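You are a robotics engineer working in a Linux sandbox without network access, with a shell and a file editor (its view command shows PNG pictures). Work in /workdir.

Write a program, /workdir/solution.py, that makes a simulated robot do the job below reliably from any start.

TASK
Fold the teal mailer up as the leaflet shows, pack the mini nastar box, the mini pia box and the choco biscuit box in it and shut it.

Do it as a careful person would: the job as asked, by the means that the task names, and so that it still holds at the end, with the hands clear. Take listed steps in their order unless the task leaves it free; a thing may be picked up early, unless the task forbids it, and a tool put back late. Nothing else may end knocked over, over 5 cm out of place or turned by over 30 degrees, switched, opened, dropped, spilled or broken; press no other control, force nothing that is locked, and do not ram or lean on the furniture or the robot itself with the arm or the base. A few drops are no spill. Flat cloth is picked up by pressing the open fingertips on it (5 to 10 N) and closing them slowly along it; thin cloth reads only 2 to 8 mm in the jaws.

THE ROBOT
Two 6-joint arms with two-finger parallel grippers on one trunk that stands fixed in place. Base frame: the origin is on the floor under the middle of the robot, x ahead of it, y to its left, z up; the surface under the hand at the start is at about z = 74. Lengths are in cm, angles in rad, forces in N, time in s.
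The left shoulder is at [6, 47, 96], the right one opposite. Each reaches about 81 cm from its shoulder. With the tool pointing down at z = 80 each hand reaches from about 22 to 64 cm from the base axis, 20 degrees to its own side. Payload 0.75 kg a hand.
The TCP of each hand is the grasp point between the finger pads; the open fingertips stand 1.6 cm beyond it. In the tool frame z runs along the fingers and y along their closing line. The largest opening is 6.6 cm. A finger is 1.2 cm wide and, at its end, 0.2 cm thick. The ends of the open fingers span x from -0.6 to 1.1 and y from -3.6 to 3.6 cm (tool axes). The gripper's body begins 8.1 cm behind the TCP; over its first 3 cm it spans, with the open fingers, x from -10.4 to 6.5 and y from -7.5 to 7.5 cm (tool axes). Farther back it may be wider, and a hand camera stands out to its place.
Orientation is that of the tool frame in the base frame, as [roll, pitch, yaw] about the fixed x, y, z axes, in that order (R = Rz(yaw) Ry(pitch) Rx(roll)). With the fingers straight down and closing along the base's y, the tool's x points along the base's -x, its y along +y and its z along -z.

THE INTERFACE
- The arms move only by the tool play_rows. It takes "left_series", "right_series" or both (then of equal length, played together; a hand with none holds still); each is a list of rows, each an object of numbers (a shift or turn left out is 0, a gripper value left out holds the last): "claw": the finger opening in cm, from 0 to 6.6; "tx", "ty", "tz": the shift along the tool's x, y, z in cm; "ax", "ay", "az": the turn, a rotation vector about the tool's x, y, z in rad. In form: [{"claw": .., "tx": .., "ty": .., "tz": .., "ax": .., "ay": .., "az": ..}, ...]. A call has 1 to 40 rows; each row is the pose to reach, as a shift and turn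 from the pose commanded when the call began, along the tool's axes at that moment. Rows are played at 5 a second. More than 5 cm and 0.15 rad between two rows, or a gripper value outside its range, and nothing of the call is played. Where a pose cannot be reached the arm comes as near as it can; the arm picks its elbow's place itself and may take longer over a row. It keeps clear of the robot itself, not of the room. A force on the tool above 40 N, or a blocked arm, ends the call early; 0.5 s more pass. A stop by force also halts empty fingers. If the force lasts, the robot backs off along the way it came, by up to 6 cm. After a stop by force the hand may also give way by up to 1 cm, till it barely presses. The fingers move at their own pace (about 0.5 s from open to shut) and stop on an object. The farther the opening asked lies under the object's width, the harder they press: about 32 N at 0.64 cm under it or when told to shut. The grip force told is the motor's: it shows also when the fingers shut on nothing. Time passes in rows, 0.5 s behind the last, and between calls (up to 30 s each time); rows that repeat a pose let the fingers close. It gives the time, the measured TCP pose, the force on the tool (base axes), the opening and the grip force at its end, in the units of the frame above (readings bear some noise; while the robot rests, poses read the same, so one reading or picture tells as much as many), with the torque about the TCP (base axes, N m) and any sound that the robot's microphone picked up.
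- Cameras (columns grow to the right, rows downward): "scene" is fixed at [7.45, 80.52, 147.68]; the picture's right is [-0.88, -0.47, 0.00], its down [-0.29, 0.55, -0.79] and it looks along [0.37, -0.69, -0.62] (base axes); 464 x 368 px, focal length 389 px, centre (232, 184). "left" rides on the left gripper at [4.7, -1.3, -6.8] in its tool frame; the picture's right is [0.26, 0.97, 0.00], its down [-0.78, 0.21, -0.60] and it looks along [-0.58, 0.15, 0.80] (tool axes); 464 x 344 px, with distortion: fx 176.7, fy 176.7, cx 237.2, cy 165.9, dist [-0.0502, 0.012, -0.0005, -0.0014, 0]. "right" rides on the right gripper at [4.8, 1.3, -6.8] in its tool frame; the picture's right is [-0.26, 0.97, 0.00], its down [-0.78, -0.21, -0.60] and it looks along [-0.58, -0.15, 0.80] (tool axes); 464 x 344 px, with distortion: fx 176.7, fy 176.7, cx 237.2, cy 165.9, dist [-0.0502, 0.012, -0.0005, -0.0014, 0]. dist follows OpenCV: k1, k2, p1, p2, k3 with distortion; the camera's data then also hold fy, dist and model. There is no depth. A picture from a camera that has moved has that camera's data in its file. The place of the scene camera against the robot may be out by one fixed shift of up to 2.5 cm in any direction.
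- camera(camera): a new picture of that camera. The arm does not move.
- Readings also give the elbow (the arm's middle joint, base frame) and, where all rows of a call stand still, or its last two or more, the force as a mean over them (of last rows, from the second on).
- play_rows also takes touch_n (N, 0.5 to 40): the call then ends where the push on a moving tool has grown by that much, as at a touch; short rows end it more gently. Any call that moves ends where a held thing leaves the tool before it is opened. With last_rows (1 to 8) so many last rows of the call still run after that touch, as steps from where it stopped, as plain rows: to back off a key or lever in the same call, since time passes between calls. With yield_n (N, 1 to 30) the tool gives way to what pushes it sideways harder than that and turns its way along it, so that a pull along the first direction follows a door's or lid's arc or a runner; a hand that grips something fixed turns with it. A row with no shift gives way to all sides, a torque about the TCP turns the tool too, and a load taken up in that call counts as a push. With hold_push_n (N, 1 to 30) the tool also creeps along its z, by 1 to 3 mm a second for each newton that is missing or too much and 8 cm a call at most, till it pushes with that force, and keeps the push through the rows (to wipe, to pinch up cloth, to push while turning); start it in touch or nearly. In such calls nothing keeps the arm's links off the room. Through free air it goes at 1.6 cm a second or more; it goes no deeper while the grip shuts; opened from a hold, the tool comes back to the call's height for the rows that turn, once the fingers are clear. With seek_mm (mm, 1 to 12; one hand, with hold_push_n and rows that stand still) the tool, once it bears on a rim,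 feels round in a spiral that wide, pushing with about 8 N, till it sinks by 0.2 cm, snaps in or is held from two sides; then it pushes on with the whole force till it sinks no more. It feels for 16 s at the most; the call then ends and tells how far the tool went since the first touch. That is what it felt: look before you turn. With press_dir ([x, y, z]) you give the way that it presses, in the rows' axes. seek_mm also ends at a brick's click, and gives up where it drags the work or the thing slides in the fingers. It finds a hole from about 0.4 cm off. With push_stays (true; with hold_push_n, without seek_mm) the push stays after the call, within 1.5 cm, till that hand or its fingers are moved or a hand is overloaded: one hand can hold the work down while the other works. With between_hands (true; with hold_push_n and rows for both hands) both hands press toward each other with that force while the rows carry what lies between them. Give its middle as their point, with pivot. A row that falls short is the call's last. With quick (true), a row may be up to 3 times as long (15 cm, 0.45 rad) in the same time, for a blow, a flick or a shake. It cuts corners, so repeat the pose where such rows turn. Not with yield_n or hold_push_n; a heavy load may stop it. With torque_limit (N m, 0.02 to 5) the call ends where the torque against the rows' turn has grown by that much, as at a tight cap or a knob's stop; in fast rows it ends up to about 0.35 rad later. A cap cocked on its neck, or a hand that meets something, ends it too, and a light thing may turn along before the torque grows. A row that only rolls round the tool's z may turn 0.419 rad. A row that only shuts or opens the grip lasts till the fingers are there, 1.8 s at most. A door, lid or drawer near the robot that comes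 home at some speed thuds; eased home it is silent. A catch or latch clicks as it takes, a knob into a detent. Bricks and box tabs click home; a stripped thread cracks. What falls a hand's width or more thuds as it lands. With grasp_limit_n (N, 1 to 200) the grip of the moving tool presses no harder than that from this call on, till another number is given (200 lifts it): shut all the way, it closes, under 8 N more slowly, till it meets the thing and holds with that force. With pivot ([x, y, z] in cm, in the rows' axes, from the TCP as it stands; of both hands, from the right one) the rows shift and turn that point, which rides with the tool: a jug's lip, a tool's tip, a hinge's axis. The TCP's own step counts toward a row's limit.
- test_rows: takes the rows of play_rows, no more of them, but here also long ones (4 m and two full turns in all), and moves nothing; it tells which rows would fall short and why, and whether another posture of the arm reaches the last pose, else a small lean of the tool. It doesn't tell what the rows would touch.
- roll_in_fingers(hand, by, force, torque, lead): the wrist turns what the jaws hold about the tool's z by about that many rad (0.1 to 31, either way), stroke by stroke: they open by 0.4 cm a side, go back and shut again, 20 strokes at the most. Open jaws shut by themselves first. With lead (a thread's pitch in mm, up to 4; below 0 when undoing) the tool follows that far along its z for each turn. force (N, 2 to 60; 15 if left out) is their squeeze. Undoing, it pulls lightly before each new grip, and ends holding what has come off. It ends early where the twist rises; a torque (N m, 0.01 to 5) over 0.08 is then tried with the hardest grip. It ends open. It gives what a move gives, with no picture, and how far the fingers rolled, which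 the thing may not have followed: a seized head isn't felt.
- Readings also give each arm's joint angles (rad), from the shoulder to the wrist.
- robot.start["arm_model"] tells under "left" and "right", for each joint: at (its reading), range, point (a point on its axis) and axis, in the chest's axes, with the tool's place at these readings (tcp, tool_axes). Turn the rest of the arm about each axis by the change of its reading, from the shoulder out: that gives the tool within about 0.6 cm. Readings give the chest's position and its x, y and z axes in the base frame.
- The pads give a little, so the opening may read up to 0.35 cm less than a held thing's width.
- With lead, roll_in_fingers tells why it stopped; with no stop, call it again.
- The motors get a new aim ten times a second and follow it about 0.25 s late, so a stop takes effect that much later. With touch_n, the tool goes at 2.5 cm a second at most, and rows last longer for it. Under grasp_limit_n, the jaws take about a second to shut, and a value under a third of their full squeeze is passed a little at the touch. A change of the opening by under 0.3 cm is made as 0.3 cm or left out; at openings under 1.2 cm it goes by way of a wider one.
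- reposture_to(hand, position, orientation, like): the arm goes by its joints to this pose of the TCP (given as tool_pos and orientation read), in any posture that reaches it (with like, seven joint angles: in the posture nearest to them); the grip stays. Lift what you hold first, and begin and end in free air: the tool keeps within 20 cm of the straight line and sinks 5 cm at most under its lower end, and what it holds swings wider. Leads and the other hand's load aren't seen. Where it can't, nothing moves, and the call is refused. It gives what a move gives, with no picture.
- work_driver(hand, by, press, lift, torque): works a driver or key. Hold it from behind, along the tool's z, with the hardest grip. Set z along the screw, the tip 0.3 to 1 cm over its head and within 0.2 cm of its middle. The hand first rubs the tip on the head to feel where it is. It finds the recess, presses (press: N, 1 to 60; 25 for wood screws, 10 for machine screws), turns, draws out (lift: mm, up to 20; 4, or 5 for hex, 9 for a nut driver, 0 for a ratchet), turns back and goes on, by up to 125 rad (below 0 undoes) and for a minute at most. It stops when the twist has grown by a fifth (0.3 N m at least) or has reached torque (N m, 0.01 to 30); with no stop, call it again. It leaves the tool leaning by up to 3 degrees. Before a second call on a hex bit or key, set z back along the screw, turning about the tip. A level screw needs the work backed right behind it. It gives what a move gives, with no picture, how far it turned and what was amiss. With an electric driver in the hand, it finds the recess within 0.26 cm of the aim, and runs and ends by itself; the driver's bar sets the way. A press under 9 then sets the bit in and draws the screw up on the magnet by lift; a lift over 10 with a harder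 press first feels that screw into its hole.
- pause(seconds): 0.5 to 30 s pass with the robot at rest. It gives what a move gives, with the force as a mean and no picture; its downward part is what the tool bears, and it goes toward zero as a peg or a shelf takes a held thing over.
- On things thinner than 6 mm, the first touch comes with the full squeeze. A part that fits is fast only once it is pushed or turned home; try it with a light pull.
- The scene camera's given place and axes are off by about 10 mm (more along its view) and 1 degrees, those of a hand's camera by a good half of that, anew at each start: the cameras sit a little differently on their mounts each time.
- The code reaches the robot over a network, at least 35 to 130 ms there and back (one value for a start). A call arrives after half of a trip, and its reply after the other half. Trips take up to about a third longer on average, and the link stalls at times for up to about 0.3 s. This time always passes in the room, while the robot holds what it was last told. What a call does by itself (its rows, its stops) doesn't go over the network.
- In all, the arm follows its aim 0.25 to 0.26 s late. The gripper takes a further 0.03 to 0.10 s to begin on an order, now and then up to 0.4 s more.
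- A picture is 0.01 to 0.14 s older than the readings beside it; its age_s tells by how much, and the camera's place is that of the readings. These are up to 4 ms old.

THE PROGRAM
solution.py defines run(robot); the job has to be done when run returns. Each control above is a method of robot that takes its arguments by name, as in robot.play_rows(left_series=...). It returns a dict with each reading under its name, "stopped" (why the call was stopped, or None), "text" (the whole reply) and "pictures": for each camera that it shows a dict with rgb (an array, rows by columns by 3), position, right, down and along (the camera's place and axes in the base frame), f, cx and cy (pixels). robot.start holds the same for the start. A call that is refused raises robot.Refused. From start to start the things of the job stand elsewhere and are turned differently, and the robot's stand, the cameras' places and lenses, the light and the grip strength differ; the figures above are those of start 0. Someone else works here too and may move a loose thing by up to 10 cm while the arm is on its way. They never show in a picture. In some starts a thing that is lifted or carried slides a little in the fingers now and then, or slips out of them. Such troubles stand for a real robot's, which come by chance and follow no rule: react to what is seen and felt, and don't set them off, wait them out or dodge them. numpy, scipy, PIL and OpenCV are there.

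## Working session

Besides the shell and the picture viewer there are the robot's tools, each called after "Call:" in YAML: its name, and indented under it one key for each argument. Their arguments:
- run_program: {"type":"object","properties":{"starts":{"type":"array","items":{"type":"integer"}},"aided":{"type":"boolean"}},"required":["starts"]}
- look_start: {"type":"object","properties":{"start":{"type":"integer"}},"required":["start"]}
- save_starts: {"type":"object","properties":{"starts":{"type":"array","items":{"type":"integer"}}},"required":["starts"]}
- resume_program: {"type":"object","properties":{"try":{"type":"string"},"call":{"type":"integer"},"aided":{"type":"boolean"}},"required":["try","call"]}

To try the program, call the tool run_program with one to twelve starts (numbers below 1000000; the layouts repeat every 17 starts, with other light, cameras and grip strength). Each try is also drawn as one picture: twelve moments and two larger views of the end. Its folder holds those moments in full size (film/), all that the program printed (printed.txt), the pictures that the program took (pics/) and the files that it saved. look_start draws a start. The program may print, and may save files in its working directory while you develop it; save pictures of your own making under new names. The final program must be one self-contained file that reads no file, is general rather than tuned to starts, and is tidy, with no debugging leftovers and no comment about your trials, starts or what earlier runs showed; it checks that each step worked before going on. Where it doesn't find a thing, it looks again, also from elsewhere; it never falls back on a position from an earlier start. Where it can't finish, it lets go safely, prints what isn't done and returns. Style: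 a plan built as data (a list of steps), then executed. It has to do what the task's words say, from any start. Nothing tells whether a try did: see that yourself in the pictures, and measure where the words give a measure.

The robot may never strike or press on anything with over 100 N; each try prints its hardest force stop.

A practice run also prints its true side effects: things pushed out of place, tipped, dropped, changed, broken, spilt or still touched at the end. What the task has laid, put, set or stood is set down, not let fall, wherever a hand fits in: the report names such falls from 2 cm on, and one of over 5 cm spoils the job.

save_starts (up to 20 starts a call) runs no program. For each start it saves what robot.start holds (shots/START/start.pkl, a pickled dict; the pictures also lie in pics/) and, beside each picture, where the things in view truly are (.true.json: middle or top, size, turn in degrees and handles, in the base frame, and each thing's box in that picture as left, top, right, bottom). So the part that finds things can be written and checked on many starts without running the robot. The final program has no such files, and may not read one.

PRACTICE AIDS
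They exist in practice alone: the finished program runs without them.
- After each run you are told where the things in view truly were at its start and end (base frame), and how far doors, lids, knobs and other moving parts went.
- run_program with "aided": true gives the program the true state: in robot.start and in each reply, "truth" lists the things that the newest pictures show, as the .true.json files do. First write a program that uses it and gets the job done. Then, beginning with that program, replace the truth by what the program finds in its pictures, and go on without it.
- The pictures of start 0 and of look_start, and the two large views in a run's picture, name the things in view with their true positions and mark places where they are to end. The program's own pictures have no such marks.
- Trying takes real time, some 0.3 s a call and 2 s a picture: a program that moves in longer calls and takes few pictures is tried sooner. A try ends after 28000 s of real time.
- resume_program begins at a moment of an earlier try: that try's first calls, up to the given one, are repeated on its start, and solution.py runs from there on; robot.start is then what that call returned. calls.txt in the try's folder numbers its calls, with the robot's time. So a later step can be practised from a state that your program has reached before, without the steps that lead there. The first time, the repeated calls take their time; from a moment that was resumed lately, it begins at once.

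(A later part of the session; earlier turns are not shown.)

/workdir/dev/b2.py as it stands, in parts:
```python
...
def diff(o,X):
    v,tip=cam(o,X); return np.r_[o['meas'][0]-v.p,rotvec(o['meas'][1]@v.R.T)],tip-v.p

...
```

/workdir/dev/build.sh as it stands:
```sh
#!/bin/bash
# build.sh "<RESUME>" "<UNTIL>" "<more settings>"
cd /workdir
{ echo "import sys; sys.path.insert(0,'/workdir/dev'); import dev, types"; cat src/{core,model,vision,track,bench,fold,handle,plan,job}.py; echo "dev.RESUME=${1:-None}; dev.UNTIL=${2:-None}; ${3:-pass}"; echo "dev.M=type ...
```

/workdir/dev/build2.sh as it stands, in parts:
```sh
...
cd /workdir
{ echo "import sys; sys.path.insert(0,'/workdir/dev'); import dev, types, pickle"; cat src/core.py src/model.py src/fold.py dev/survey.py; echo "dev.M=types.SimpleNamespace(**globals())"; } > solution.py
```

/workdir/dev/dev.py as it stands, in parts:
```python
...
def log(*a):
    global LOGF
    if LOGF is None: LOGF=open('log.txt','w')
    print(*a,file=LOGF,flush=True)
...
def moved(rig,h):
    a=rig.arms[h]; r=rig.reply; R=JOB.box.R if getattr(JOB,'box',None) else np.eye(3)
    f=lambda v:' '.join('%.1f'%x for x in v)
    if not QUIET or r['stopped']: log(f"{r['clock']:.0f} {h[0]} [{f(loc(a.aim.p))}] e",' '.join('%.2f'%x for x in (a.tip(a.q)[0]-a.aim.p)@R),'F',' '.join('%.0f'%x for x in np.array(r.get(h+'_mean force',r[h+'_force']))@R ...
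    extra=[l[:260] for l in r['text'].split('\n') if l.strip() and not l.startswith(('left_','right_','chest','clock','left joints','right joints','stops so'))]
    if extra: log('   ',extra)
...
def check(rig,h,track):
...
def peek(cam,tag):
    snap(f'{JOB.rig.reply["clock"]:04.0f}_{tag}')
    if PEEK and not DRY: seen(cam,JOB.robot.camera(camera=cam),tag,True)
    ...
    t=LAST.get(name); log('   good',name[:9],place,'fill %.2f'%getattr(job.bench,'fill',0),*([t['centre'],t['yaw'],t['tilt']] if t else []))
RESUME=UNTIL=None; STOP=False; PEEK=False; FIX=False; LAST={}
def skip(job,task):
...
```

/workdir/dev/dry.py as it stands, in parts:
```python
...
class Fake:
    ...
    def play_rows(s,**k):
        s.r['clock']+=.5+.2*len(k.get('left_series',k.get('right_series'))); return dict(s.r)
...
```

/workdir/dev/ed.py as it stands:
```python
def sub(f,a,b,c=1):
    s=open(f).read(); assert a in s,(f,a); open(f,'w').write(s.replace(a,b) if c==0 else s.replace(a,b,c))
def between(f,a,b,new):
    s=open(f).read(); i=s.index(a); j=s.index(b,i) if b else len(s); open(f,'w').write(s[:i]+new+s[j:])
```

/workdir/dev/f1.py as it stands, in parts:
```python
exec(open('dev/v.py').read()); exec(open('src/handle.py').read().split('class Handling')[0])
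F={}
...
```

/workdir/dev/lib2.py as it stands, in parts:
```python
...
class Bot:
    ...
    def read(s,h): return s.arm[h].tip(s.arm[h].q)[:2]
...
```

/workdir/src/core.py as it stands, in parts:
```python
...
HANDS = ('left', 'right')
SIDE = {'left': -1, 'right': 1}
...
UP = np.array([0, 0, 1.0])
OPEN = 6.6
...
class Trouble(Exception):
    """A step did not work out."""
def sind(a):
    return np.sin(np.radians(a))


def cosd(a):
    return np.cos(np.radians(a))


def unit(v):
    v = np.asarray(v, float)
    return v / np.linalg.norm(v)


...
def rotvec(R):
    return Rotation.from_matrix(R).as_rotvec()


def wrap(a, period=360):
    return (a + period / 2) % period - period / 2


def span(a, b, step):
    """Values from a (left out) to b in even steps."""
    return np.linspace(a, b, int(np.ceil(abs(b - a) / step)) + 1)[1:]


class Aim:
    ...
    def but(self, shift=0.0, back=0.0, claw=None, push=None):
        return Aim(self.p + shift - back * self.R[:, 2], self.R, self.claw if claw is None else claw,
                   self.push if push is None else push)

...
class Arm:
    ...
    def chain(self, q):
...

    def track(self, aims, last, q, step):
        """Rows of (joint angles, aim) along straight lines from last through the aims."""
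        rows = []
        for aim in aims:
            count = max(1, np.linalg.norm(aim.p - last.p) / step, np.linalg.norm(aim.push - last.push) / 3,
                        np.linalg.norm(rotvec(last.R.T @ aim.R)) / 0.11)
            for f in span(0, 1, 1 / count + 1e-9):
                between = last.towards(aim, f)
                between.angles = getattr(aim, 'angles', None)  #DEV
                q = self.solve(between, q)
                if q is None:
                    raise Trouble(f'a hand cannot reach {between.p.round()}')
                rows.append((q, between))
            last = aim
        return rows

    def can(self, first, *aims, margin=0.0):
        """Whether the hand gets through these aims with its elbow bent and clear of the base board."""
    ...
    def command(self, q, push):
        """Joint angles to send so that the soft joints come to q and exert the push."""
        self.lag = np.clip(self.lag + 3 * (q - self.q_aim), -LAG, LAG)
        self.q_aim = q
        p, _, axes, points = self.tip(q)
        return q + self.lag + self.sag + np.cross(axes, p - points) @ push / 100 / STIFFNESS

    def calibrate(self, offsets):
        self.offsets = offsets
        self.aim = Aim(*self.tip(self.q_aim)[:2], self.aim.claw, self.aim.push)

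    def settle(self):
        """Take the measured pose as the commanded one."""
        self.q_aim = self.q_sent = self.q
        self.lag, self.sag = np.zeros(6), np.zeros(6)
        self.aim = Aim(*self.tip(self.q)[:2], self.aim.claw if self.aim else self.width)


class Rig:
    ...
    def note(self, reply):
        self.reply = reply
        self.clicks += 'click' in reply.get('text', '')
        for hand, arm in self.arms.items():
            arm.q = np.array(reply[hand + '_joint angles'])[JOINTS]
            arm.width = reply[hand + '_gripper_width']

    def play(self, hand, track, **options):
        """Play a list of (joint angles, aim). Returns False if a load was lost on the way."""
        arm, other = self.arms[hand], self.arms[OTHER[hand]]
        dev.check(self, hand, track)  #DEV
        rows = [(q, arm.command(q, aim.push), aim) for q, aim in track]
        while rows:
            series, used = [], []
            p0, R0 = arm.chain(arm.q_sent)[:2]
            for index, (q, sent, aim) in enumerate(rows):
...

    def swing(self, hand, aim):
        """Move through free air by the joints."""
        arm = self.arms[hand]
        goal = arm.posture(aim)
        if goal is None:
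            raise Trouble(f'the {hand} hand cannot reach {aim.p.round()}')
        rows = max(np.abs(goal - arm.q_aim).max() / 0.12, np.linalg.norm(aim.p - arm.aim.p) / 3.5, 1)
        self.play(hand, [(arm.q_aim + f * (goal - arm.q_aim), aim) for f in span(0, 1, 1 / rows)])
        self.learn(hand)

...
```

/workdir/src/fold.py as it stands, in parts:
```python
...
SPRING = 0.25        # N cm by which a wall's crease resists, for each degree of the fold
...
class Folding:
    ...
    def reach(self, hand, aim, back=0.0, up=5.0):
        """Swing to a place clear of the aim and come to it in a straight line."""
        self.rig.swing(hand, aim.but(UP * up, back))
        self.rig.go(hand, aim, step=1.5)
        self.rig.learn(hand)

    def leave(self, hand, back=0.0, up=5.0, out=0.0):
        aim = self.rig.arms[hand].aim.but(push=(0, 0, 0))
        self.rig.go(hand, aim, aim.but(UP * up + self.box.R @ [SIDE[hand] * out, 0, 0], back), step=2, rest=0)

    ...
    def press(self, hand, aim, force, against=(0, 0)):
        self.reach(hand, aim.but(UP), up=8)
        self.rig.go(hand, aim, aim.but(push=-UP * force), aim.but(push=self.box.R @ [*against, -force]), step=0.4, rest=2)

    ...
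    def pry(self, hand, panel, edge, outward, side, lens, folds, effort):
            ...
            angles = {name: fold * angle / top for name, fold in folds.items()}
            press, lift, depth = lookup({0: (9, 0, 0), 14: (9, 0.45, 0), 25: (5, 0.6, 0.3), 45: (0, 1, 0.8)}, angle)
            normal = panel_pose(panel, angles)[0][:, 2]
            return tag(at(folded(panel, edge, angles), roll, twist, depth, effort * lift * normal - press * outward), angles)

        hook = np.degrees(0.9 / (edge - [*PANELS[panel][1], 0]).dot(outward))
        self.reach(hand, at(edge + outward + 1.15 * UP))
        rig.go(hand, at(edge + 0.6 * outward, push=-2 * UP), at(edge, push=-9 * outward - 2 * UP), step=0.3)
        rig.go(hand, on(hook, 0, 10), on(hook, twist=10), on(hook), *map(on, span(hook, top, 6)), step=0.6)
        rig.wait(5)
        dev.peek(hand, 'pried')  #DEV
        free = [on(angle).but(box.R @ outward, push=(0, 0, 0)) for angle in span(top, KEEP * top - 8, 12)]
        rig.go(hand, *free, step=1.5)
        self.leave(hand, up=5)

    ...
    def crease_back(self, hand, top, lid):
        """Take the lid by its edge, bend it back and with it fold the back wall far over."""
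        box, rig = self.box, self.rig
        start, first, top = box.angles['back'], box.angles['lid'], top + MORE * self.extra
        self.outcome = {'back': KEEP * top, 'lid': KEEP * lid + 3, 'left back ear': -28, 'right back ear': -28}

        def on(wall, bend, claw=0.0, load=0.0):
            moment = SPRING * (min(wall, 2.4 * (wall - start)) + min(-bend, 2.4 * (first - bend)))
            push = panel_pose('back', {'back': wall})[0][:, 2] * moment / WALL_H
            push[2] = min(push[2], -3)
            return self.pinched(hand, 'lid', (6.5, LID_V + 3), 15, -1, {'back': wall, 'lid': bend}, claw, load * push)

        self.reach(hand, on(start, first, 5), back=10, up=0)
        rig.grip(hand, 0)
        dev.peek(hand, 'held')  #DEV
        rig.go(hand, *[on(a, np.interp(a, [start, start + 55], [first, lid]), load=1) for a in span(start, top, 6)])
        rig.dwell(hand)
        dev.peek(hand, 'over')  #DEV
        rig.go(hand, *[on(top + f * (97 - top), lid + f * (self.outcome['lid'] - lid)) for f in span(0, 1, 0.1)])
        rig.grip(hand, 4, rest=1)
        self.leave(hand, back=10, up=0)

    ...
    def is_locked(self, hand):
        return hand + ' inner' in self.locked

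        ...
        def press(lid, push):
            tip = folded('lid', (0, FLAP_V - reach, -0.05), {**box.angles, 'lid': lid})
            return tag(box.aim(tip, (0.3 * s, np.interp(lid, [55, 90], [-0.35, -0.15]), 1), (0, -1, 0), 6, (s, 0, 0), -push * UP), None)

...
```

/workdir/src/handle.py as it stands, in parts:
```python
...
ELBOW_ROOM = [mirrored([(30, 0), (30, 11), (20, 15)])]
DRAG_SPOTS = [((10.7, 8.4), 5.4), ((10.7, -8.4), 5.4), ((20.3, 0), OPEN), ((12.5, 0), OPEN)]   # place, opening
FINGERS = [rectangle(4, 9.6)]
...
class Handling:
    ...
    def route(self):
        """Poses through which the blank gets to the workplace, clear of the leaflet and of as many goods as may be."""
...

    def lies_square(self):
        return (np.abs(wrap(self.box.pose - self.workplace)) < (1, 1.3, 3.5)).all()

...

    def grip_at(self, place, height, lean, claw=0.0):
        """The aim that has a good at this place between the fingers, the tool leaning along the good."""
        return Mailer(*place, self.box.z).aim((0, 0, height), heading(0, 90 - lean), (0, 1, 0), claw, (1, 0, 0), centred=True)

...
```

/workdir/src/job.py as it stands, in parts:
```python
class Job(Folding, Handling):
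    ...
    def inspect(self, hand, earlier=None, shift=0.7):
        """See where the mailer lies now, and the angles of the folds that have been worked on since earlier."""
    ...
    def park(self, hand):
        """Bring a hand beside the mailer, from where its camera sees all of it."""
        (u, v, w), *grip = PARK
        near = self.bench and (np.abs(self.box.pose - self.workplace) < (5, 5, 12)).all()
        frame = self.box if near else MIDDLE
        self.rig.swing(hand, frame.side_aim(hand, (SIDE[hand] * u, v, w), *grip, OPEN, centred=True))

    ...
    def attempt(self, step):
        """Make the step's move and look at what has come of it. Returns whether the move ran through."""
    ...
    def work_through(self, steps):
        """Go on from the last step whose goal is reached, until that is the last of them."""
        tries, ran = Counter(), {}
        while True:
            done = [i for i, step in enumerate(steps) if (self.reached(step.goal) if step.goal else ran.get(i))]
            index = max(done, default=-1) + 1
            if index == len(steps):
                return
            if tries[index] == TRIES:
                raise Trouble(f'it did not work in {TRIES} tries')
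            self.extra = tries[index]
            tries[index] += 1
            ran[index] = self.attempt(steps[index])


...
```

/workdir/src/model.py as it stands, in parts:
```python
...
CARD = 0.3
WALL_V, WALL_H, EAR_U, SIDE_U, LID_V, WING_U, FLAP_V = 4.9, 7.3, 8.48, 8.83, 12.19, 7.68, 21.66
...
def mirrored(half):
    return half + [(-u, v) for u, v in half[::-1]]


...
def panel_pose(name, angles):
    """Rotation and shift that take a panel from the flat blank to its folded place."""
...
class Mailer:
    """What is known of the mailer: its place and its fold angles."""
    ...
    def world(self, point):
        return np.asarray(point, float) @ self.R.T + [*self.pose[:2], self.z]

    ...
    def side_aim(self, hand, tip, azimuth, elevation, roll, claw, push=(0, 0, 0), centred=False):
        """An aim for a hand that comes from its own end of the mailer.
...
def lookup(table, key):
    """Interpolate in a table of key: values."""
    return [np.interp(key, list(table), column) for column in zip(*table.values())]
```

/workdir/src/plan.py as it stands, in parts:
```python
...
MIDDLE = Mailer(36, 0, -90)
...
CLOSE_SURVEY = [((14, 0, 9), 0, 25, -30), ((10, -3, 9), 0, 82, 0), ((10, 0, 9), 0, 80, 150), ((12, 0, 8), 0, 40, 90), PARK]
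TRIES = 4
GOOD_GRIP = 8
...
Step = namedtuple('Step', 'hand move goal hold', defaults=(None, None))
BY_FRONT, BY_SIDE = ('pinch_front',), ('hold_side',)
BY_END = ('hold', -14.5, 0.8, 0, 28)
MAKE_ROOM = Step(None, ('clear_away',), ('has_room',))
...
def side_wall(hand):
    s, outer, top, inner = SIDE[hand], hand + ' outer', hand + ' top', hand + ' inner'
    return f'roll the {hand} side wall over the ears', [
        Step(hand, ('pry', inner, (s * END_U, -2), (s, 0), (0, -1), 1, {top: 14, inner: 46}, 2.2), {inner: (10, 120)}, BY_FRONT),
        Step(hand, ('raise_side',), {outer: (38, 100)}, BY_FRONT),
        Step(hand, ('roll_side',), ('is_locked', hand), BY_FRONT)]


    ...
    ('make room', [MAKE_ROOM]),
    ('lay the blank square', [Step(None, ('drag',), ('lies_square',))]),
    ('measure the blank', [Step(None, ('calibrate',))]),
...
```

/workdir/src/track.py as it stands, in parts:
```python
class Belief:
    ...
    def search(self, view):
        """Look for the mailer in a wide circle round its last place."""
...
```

```bash
cd /workdir && for d in runs/047_start0 runs/047_start11 runs/048_start0 runs/048_start11 runs/048_start5; do echo "#$d"; awk '/^- .* pry/{p=1;n=$2" "$4" "$5; h=substr($2,1,1); k=0; next} /^- /{p=0} p&&/^[0-9]+ [lr] /&&$2==h{a[k++]=$0} p&&/^ +see/&&k>=6{print n; print "   "a[k-5]; print "   "a[k-4]; print "  "$0; k=0}' $d/log.txt | cut -c1-100 | sed 's/  */ /g' | awk '{printf "%s |", $0} NR%4==0{print ""}' | sed 's/ w 6\.[0-9]*//g; s/see [0-9.]* [0-9]*//' | cut -c1-190; done
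```

```text
#runs/047_start0
right front (2.2, | 304 r [3.3 -9.1 0.4] e 0.08 -0.01 -0.10 F 8 -14 6  | 313 r [2.0 -1.7 7.1] e -0.30 0.31 0.23 F 4 -8 1  |  front=54 [ 37. -1.3 -87.9] [0.4 0.1 0.1] |
right right back | 353 r [9.7 7.5 0.4] e 0.10 -0.18 -0.15 F 17 -10 6  | 357 r [8.0 8.8 3.0] e 1.06 0.02 -0.43 F 7 -4 0  |  front=53 rbe=19 [ 37.2 -1.5 -87.8] [0.4 0.1 0.2] |
right right back | 377 r [9.7 7.5 0.4] e -0.20 -0.40 0.01 F 15 -9 4  | 382 r [8.0 8.8 3.0] e -0.65 -0.59 0.27 F 4 -4 -2  |  front=53 rbe=36 [ 37.2 -1.5 -87.8] [0.4 0.1 0.2] |
#runs/047_start11
right front (2.2, | 301 r [3.3 -9.1 0.4] e 0.12 -0.04 -0.13 F 3 -12 4  | 310 r [2.0 -1.7 7.1] e 0.36 1.43 0.29 F 4 -4 2  |  [ 37.1 -6.6 -97. ] [0.2 0.4 0.1] |
right front (2.2, | 333 r [3.3 -9.1 0.4] e 0.04 -0.06 -0.15 F 4 -11 2  | 342 r [2.0 -1.7 7.1] e -0.18 0.37 0.21 F 6 -7 3  |  front=54 [ 37.1 -6.6 -97. ] [0.3 0.4 0.1] |
right right back | 384 r [9.7 7.5 0.4] e 0.05 0.11 -0.02 F 14 -6 5  | 388 r [8.0 8.8 3.0] e 0.63 0.37 -0.06 F 3 -1 -4  |  front=54 rbe=28 [ 37. -6.6 -96.8] [0.3 0.4 0.1] |
#runs/048_start0
right front (2.2, | 328 r [3.3 -9.1 0.4] e 0.35 0.00 -0.05 F 5 -13 4  | 337 r [2.0 -1.7 7.1] e 0.11 0.43 0.36 F 3 -7 2  |  front=54 [ 36.8 -1.7 -88.3] [0.3 0.1 0. ] |
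right right back | 377 r [9.7 7.5 0.4] e 0.16 -0.11 -0.07 F 15 -8 4  | 382 r [8.0 8.8 3.0] e 0.91 0.27 -0.27 F 9 -4 -0  |  front=54 rbe=27 [ 36.8 -1.7 -88.1] [0.4 0.1 0.1] |
#runs/048_start11
right front (2.2, | 300 r [3.3 -9.1 0.4] e 0.24 -0.05 -0.14 F 6 -11 5  | 309 r [2.0 -1.7 7.1] e -0.01 0.34 0.18 F 4 -7 2  |  front=54 [ 36.4 -6.7 -97.4] [0.3 0.4 0.1] |
right right back | 351 r [9.7 7.5 0.4] e 0.16 -0.03 0.01 F 14 -6 4  | 355 r [8.0 8.8 3.0] e -0.57 -0.33 0.26 F 2 -2 -4  |  front=54 [ 36.4 -6.8 -97.4] [0.3 0.4 0.2] |
right right back | 376 r [9.7 7.5 0.4] e 0.08 -0.04 -0.02 F 12 -2 3  | 380 r [8.0 8.8 3.0] e 0.73 0.35 -0.12 F 7 -2 -2  |  front=54 rbe=28 [ 36.4 -6.8 -97.2] [0.3 0.4 0.1] |
#runs/048_start5
right front (2.2, | 380 r [3.3 -9.1 0.4] e 0.05 0.02 -0.03 F 11 -16 8  | 388 r [2.0 -1.7 7.1] e -0.06 0.14 0.09 F 5 -8 1  |  front=53 [ 37.7 -0.7 -90.7] [ 1.2 -0. 0.3] |
right right back | 428 r [9.7 7.5 0.4] e -0.01 -0.18 -0.12 F 19 -10 5  | 433 r [8.0 8.8 3.0] e 0.92 0.20 -0.47 F 10 -6 1  |  front=53 rbe=21 [ 37.7 -0.8 -90.6] [ 1.2 -0. 0.3] |
left left inner | 738 l [-20.8 -3.1 0.4] e 0.14 -0.04 0.00 F -14 -6 6  | 744 l [-16.9 -1.8 6.1] e 0.15 0.27 0.33 F -3 0 -4  |  front=90 back=83 lid=-38 lfe=95 lbe=97 li=27 rfe=94 rbe=96 [ 38
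right right inner | 843 r [20.8 -3.1 0.4] e -0.19 -0.33 0.04 F 14 -6 6  | 850 r [16.9 -1.8 6.1] e -0.49 -0.08 0.26 F 2 -0 -5  |  front=90 back=89 lid=-38 rfe=95 rbe=97 rt=5 [ 38.5 -1.3 -90.7
right right inner | 870 r [20.8 -3.1 0.4] e -0.23 -0.17 -0.04 F 13 -6 3  | 877 r [16.9 -1.8 6.1] e -0.13 0.28 0.43 F 3 -1 -4  |  front=89 back=90 lid=-38 rfe=96 rbe=98 ri=26 [ 38.7 -1.2 -89.
right right inner | 897 r [20.8 -3.1 0.4] e -0.75 -0.33 0.12 F 10 -6 3  | 904 r [16.9 -1.8 6.1] e 0.00 0.07 0.22 F 2 -1 -6  |  front=88 back=89 lid=-38 rfe=96 rbe=98 ri=26 [ 38.6 -1.2 -89.7]
right right inner | 925 r [20.8 -3.1 0.4] e -0.82 -0.31 0.15 F 6 -2 4  | 931 r [16.9 -1.8 6.1] e -0.14 0.05 0.30 F 3 0 -5  |  front=88 back=89 lid=-38 rfe=97 rbe=98 ri=27 [ 38.5 -1.3 -90. ] 
```

```bash
cd /workdir && python3 - <<'P'
exec(open('dev/ed.py').read())
f='src/core.py'
between(f,"    def play(self","    def swing(",'''    def play(self, tracks, **options):
        """Play, for one hand or both, lists of (joint angles, aim). Returns False if a load was lost on the way."""
        arms = [self.arms[hand] for hand in tracks]
        for hand in tracks: dev.check(self, hand, tracks[hand])  #DEV
        rows = list(zip(*[[(arm.command(q, aim.push), aim) for q, aim in track] for arm, track in zip(arms, tracks.values())]))
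        while rows:
            series, used, origins = {hand + '_series': [] for hand in tracks}, [], [arm.q_sent for arm in arms]
            for index, row in enumerate(rows):
                parts = max(arm.parts(sent) for arm, (sent, _) in zip(arms, row))
                if len(used) + parts > 40:
                    break
                used += [index + 1] * parts
                for arm, origin, (sent, aim), lines in zip(arms, origins, row, series.values()):
                    lines += arm.send(origin, sent, aim, parts)
            dev.before(self)  #DEV
            self.note(self.robot.play_rows(**series, **options))
            for hand in tracks: dev.moved(self, hand)  #DEV
            stop = self.reply['stopped']
            if stop and 'held thing left' in stop and not self.loaded:
                for hand, arm in self.arms.items():
                    arm.q_sent = arm.q
                    if hand not in tracks:
                        self.play({hand: [(arm.q_aim, arm.aim)]})
                row = re.search(r'row (\\d+)', stop)
                rows = rows[used[min(int(row[1]), len(used)) - 1 if row else -1]:] or rows[-1:]
            elif stop or 'out of reach' in self.reply['text']:
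                for arm in self.arms.values() if stop else arms:
                    arm.settle()
                if stop and 'held thing left' in stop:
                    return False
                raise Trouble('a hand was stopped' if stop else 'a hand fell short')
            else:
                rows = rows[used[-1]:]
        return True

    def go(self, hand, *aims, step=1.0, rest=1, **options):
        """Move the fingertips along straight lines through the aims, step cm a row."""
        arm = self.arms[hand]
        track = arm.track(aims, arm.aim, arm.q_aim, step)
        return self.play({hand: track + track[-1:] * rest}, **options)

    def together(self, courses):
        """Move both hands in step, with one row for each of their aims."""
        self.play({hand: arm.track(courses[hand], arm.aim, arm.q_aim) for hand, arm in self.arms.items()})

''')
sub(f,"self.play(hand, [(arm.q_aim + f * (goal - arm.q_aim), aim) for f in span(0, 1, 1 / rows)])","self.play({hand: [(arm.q_aim + f * (goal - arm.q_aim), aim) for f in span(0, 1, 1 / rows)]})")
sub(f,'''    def track(self, aims, last, q, step):
        """Rows of (joint angles, aim) along straight lines from last through the aims."""
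        rows = []
        for aim in aims:
            count = max(1, np.linalg.norm(aim.p - last.p) / step, np.linalg.norm(aim.push - last.push) / 3,
                        np.linalg.norm(rotvec(last.R.T @ aim.R)) / 0.11)
''','''    def track(self, aims, last, q, step=None):
        """Rows of (joint angles, aim) along straight lines from last through the aims, step cm or one aim a row."""
        rows = []
        for aim in aims:
            count = max(1, np.linalg.norm(aim.p - last.p) / step, np.linalg.norm(aim.push - last.push) / 3,
                        np.linalg.norm(rotvec(last.R.T @ aim.R)) / 0.11) if step else 1
''')
sub(f,'''    def calibrate(self, offsets):''','''    def parts(self, sent):
        """How many rows the way from the last command to this one takes."""
        (p1, R1), (p2, R2) = self.chain(self.q_sent)[:2], self.chain(sent)[:2]
        return int(max(np.linalg.norm(p2 - p1) / 4.4, np.linalg.norm(rotvec(R1.T @ R2)) / 0.135)) + 1

    def send(self, origin, sent, aim, parts):
        """The rows that lead on to the command sent, in a call that begins at the command origin."""
        (p0, R0), rows = self.chain(origin)[:2], []
        for k in range(1, parts + 1):
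            p, R = self.chain(self.q_sent + (sent - self.q_sent) * k / parts)[:2]
            values = np.r_[R0.T @ (p - p0), rotvec(R0.T @ R), np.clip(aim.claw, 0, OPEN)]
            rows.append(dict(zip(('tx', 'ty', 'tz', 'ax', 'ay', 'az', 'claw'), map(float, values))))
        self.q_sent, self.aim = sent, aim
        return rows

    def calibrate(self, offsets):''')

f='src/handle.py'
between(f,"DRAG_SPOTS","FINGERS","FLAT_SPOTS = [(0, 0), (0, 25)] + mirrored([(20, 0), (13, 0), (6, -9), (6, 8.5), (10.6, 8.5), (10.5, 17), (5, 17)])\n")
between(f,"    def lies_square(self):","    def grip_at(",'''    def lies_square(self, slack=1.0):
        return (np.abs(wrap(self.box.pose - self.workplace)) < slack * np.array([0.8, 1.1, 2.6])).all()

    def is_flat(self):
        return all(abs(angle) < 8 for angle in self.box.angles.values())

    def drag_spots(self, hand):
        """Where a hand may press on the mailer to slide it."""
        if self.is_flat():
            return [(u, v, CARD + 0.25) for u, v in FLAT_SPOTS]
        if self.is_locked(hand):
            return [(SIDE[hand] * 8.3, -1.2, WALL_H + 0.5)] * (self.box.angles['lid'] < 5)
        return [(SIDE[hand] * 14.5, 0, CARD + 0.25)] * (self.box.angles[hand + ' outer'] < 10)

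    def drag(self):
        """Press on the mailer with both hands and slide it along its route, as far as they reach."""
        poses, flat = np.array(self.route()), self.is_flat()

        def on(hand, spot, pose):
            frame = Mailer(*Mailer(*pose).world(spot)[:2], MIDDLE.pose[2] if flat else pose[2], self.box.z)
            return frame.side_aim(hand, (0, 0, spot[2]), 0, 60, 90, 0, centred=True)

        def options(hand):
            for spot in self.drag_spots(hand):
                aims = [on(hand, spot, pose) for pose in poses]
                within = [self.rig.arms[hand].can(aim.but(9 * UP), aim, margin=1 + self.extra) for aim in aims]
                yield spot, np.array([aim.p for aim in aims]), np.array(within)

        def merit(pair):
            (_, left, left_can), (_, right, right_can) = pair
            count = np.cumprod(left_can & right_can & (left[:, 1] - right[:, 1] > 12)).sum()
            return count, min(np.linalg.norm(left[0] - right[0]), 30) - 0.1 * (left[:, 0] + right[:, 0]).max()

        pair = max(product(*map(options, HANDS)), key=merit, default=None)
        count = merit(pair)[0] if pair else 0
        if count < 3:
            raise Trouble('the hands cannot slide the mailer')
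        spots, before = {hand: option[0] for hand, option in zip(HANDS, pair)}, self.box.pose.copy()
        dev.log('   drag', spots, count, poses[count - 1])  #DEV
        for hand in HANDS:
            self.park(hand)
        self.inspect('right', shift=0.2)
        if np.abs(self.box.pose - before).max() > 2:
            return
        for hand in HANDS:
            self.press(hand, on(hand, spots[hand], poses[0]), 11)
        length = max(np.linalg.norm(np.diff(path[:count], axis=0), axis=1).sum() for _, path, _ in pair)
        way = [lookup(dict(enumerate(poses)), k) for k in np.linspace(0, count - 1, int(length / 0.7) + 4)]
        aims = {hand: [on(hand, spots[hand], pose) for pose in way + way[-1:] * 2] for hand in HANDS}
        self.rig.together({hand: [b.but(push=4 * unit(b.p - a.p + 1e-6 * UP) * [1, 1, 0] - 11 * UP) for a, b in zip(course, course[1:])]
                           for hand, course in aims.items()})
        self.box.pose = np.array([*way[-1][:2], wrap(way[-1][2])])
        for hand in HANDS:
            self.leave(hand, up=8)
            self.park(hand)
        self.inspect('right', shift=1.5)

''')

f='src/fold.py'
sub(f,"""            moment = SPRING * (min(wall, 2.4 * (wall - start)) + min(-bend, 2.4 * (first - bend)))
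            push = panel_pose('back', {'back': wall})[0][:, 2] * moment / WALL_H
            push[2] = min(push[2], -3)
""","""            moment = SPRING * (min(wall, 2.4 * (wall - start)) + min(-bend, 2.4 * (first - bend)))
            down = np.interp(wall, [start, max(start + 10, 85), 156], [0, 6, 11])
            push = np.array([0, -max(0, moment / WALL_H + down * cosd(wall)) / max(sind(wall), 0.7), -down])
""")
sub(f,"np.interp(a, [start, start + 55], [first, lid])","np.interp(a, [100, top - 5], [first, lid])")
sub(f,"""        rig.go(hand, on(hook, 0, 10), on(hook, twist=10), on(hook), *map(on, span(hook, top, 6)), step=0.6)
""","""        if dev.PRY:  #DEV
            rig.go(hand, on(hook, 0, 10), step=0.6, rest=0); dev.peek(hand, 'hooked')  #DEV
            rig.go(hand, on(hook, twist=10), step=0.6, rest=0); dev.peek(hand, 'rolled')  #DEV
            rig.go(hand, on(hook), step=0.6, rest=0); dev.peek(hand, 'twisted')  #DEV
            rig.go(hand, *map(on, span(hook, top, 6)), step=0.6)  #DEV
        else: rig.go(hand, on(hook, 0, 10), on(hook, twist=10), on(hook), *map(on, span(hook, top, 6)), step=0.6)  #DEVELSE
""")
f='src/plan.py'
sub(f,"BY_END = ('hold', -14.5, 0.8, 0, 28)","BY_END = ('hold', -14.5, 0.8, 0, 28, 53)\nDRAG = Step(None, ('drag',), ('lies_square',))")
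sub(f,"[Step(None, ('drag',), ('lies_square',))]","[DRAG]")
sub(f,"2.2), {inner: (10, 120)}, BY_FRONT)","2.2),\n             [{part: (10, 120)} for part in (top, inner)], BY_FRONT)")
sub(f,"TRIES = 4","TRIES = 6")
f='src/job.py'
sub(f,"""            self.extra = tries[index]
""","""            if steps[index].hand and not self.lies_square(3) and all(map(self.drag_spots, HANDS)):
                self.work_through([DRAG])
            self.extra = tries[index]
""")
sub('dev/dev.py',"RESUME=UNTIL=None;","PRY=False; RESUME=UNTIL=None;")
P
dev/build.sh; (S=8 D=a dev/dr.sh > /tmp/a.txt &  S=12 D=b TH=1.1 dev/dr.sh > /tmp/b.txt; wait); head -20 /tmp/a.txt; echo; grep -A5 -E "drag|crease_back|swing_front" /tmp/b.txt | head -40
```

```text
- None survey 
workplace [ 37.3  -1.  -90. ]
- None clear_away 
   carry right [ 62.7 -31.  -67. ] 0 (array([ 60., -38.,  30.]), 0.95) 180
   carry left [ 47.4  26.8 -14. ] 0 (array([48., 34.,  0.]), 0.95) 0
- None clear_away 1
   carry right [ 60. -38.  30.] 0 (array([ 60., -40.,  30.]), 0.95) 0
- None drag 
   drag {'left': (-5, 17, 0.55), 'right': (6, -9, 0.55)} 10 [ 37.71  -4.65 -79.2 ]
   CLOSE r [-6.9 15.8  0.5] 48 hands:-0.6@44
- None drag 1
   drag {'left': (-20, 0, 0.55), 'right': (13, 0, 0.55)} 11 [ 37.3  -1.  -90. ]
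- left roll_side 
   CLOSE l [-8.5 -0.4  1.8] 6 body-left inner:0.2@0
- right roll_side 
   CLOSE r [ 8.5 -0.4  1.8] 6 body-right inner:0.3@0
- None pack mini nastar box 
   carry left [48. 34.  0.] 0 (array([ 37.3,  -1. , -90. ]), 2.45) 180
   CLOSE l [0.  0.  2.5] 12 body-lid:0.2@10
- None pack mini pia box 

- None drag 
   drag {'left': (-20, 0, 0.55), 'right': (10.6, 8.5, 0.55)} 11 [ 37.3  -1.  -90. ]
- right pry front (2.2, -12.2) (0, -1) (1, 0) 1 {'front': 88} 3.8 
   CLOSE l [0.5 2.5 0.6] 16 body-left outer:1.0@2
   CLOSE r [  3.3 -10.1   1.6] 5 stand:0.9@4
   CLOSE r [ 2.  -1.7  7.1] 40 j5:0.7@6 hands:1.0@38
   CLOSE r [ 2.  -7.7  4.9] 6 j5:1.1@4
--
- right crease_back 156 -68 
   CLOSE r [ 6.5 11.6  8. ] 4 fing-right wing:1.0@0
   CLOSE r [ 6.5 -1.7  6.1] 27 fing-right wing:0.7@10 other-left wing:1.0@20
- right crease_tab back ear 158 
   CLOSE l [-3.5 -5.   5.1] 4 fing-front:1.0@0
   CLOSE r [5.6 3.5 3.2] 22 fing-right wing:0.8@20 body-right top:1.0@18 body-right inner:1.0@18 table:1.0@20 fing-back:1.1@20 fing-right back ear:1.0
```

```bash
cd /workdir && python3 - <<'P'
exec(open('dev/ed.py').read())
sub('src/job.py',"""            if steps[index].hand and not self.lies_square(3) and all(map(self.drag_spots, HANDS)):
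                self.work_through([DRAG])
""","""            self.extra = 0
            if steps[index].hand and not self.lies_square(3) and all(map(self.drag_spots, HANDS)):
                self.attempt(DRAG)
""")
P
dev/build.sh None None "dev.FIX=True; dev.PEEK=True; dev.PRY=True"
```

```text
(no output)
```

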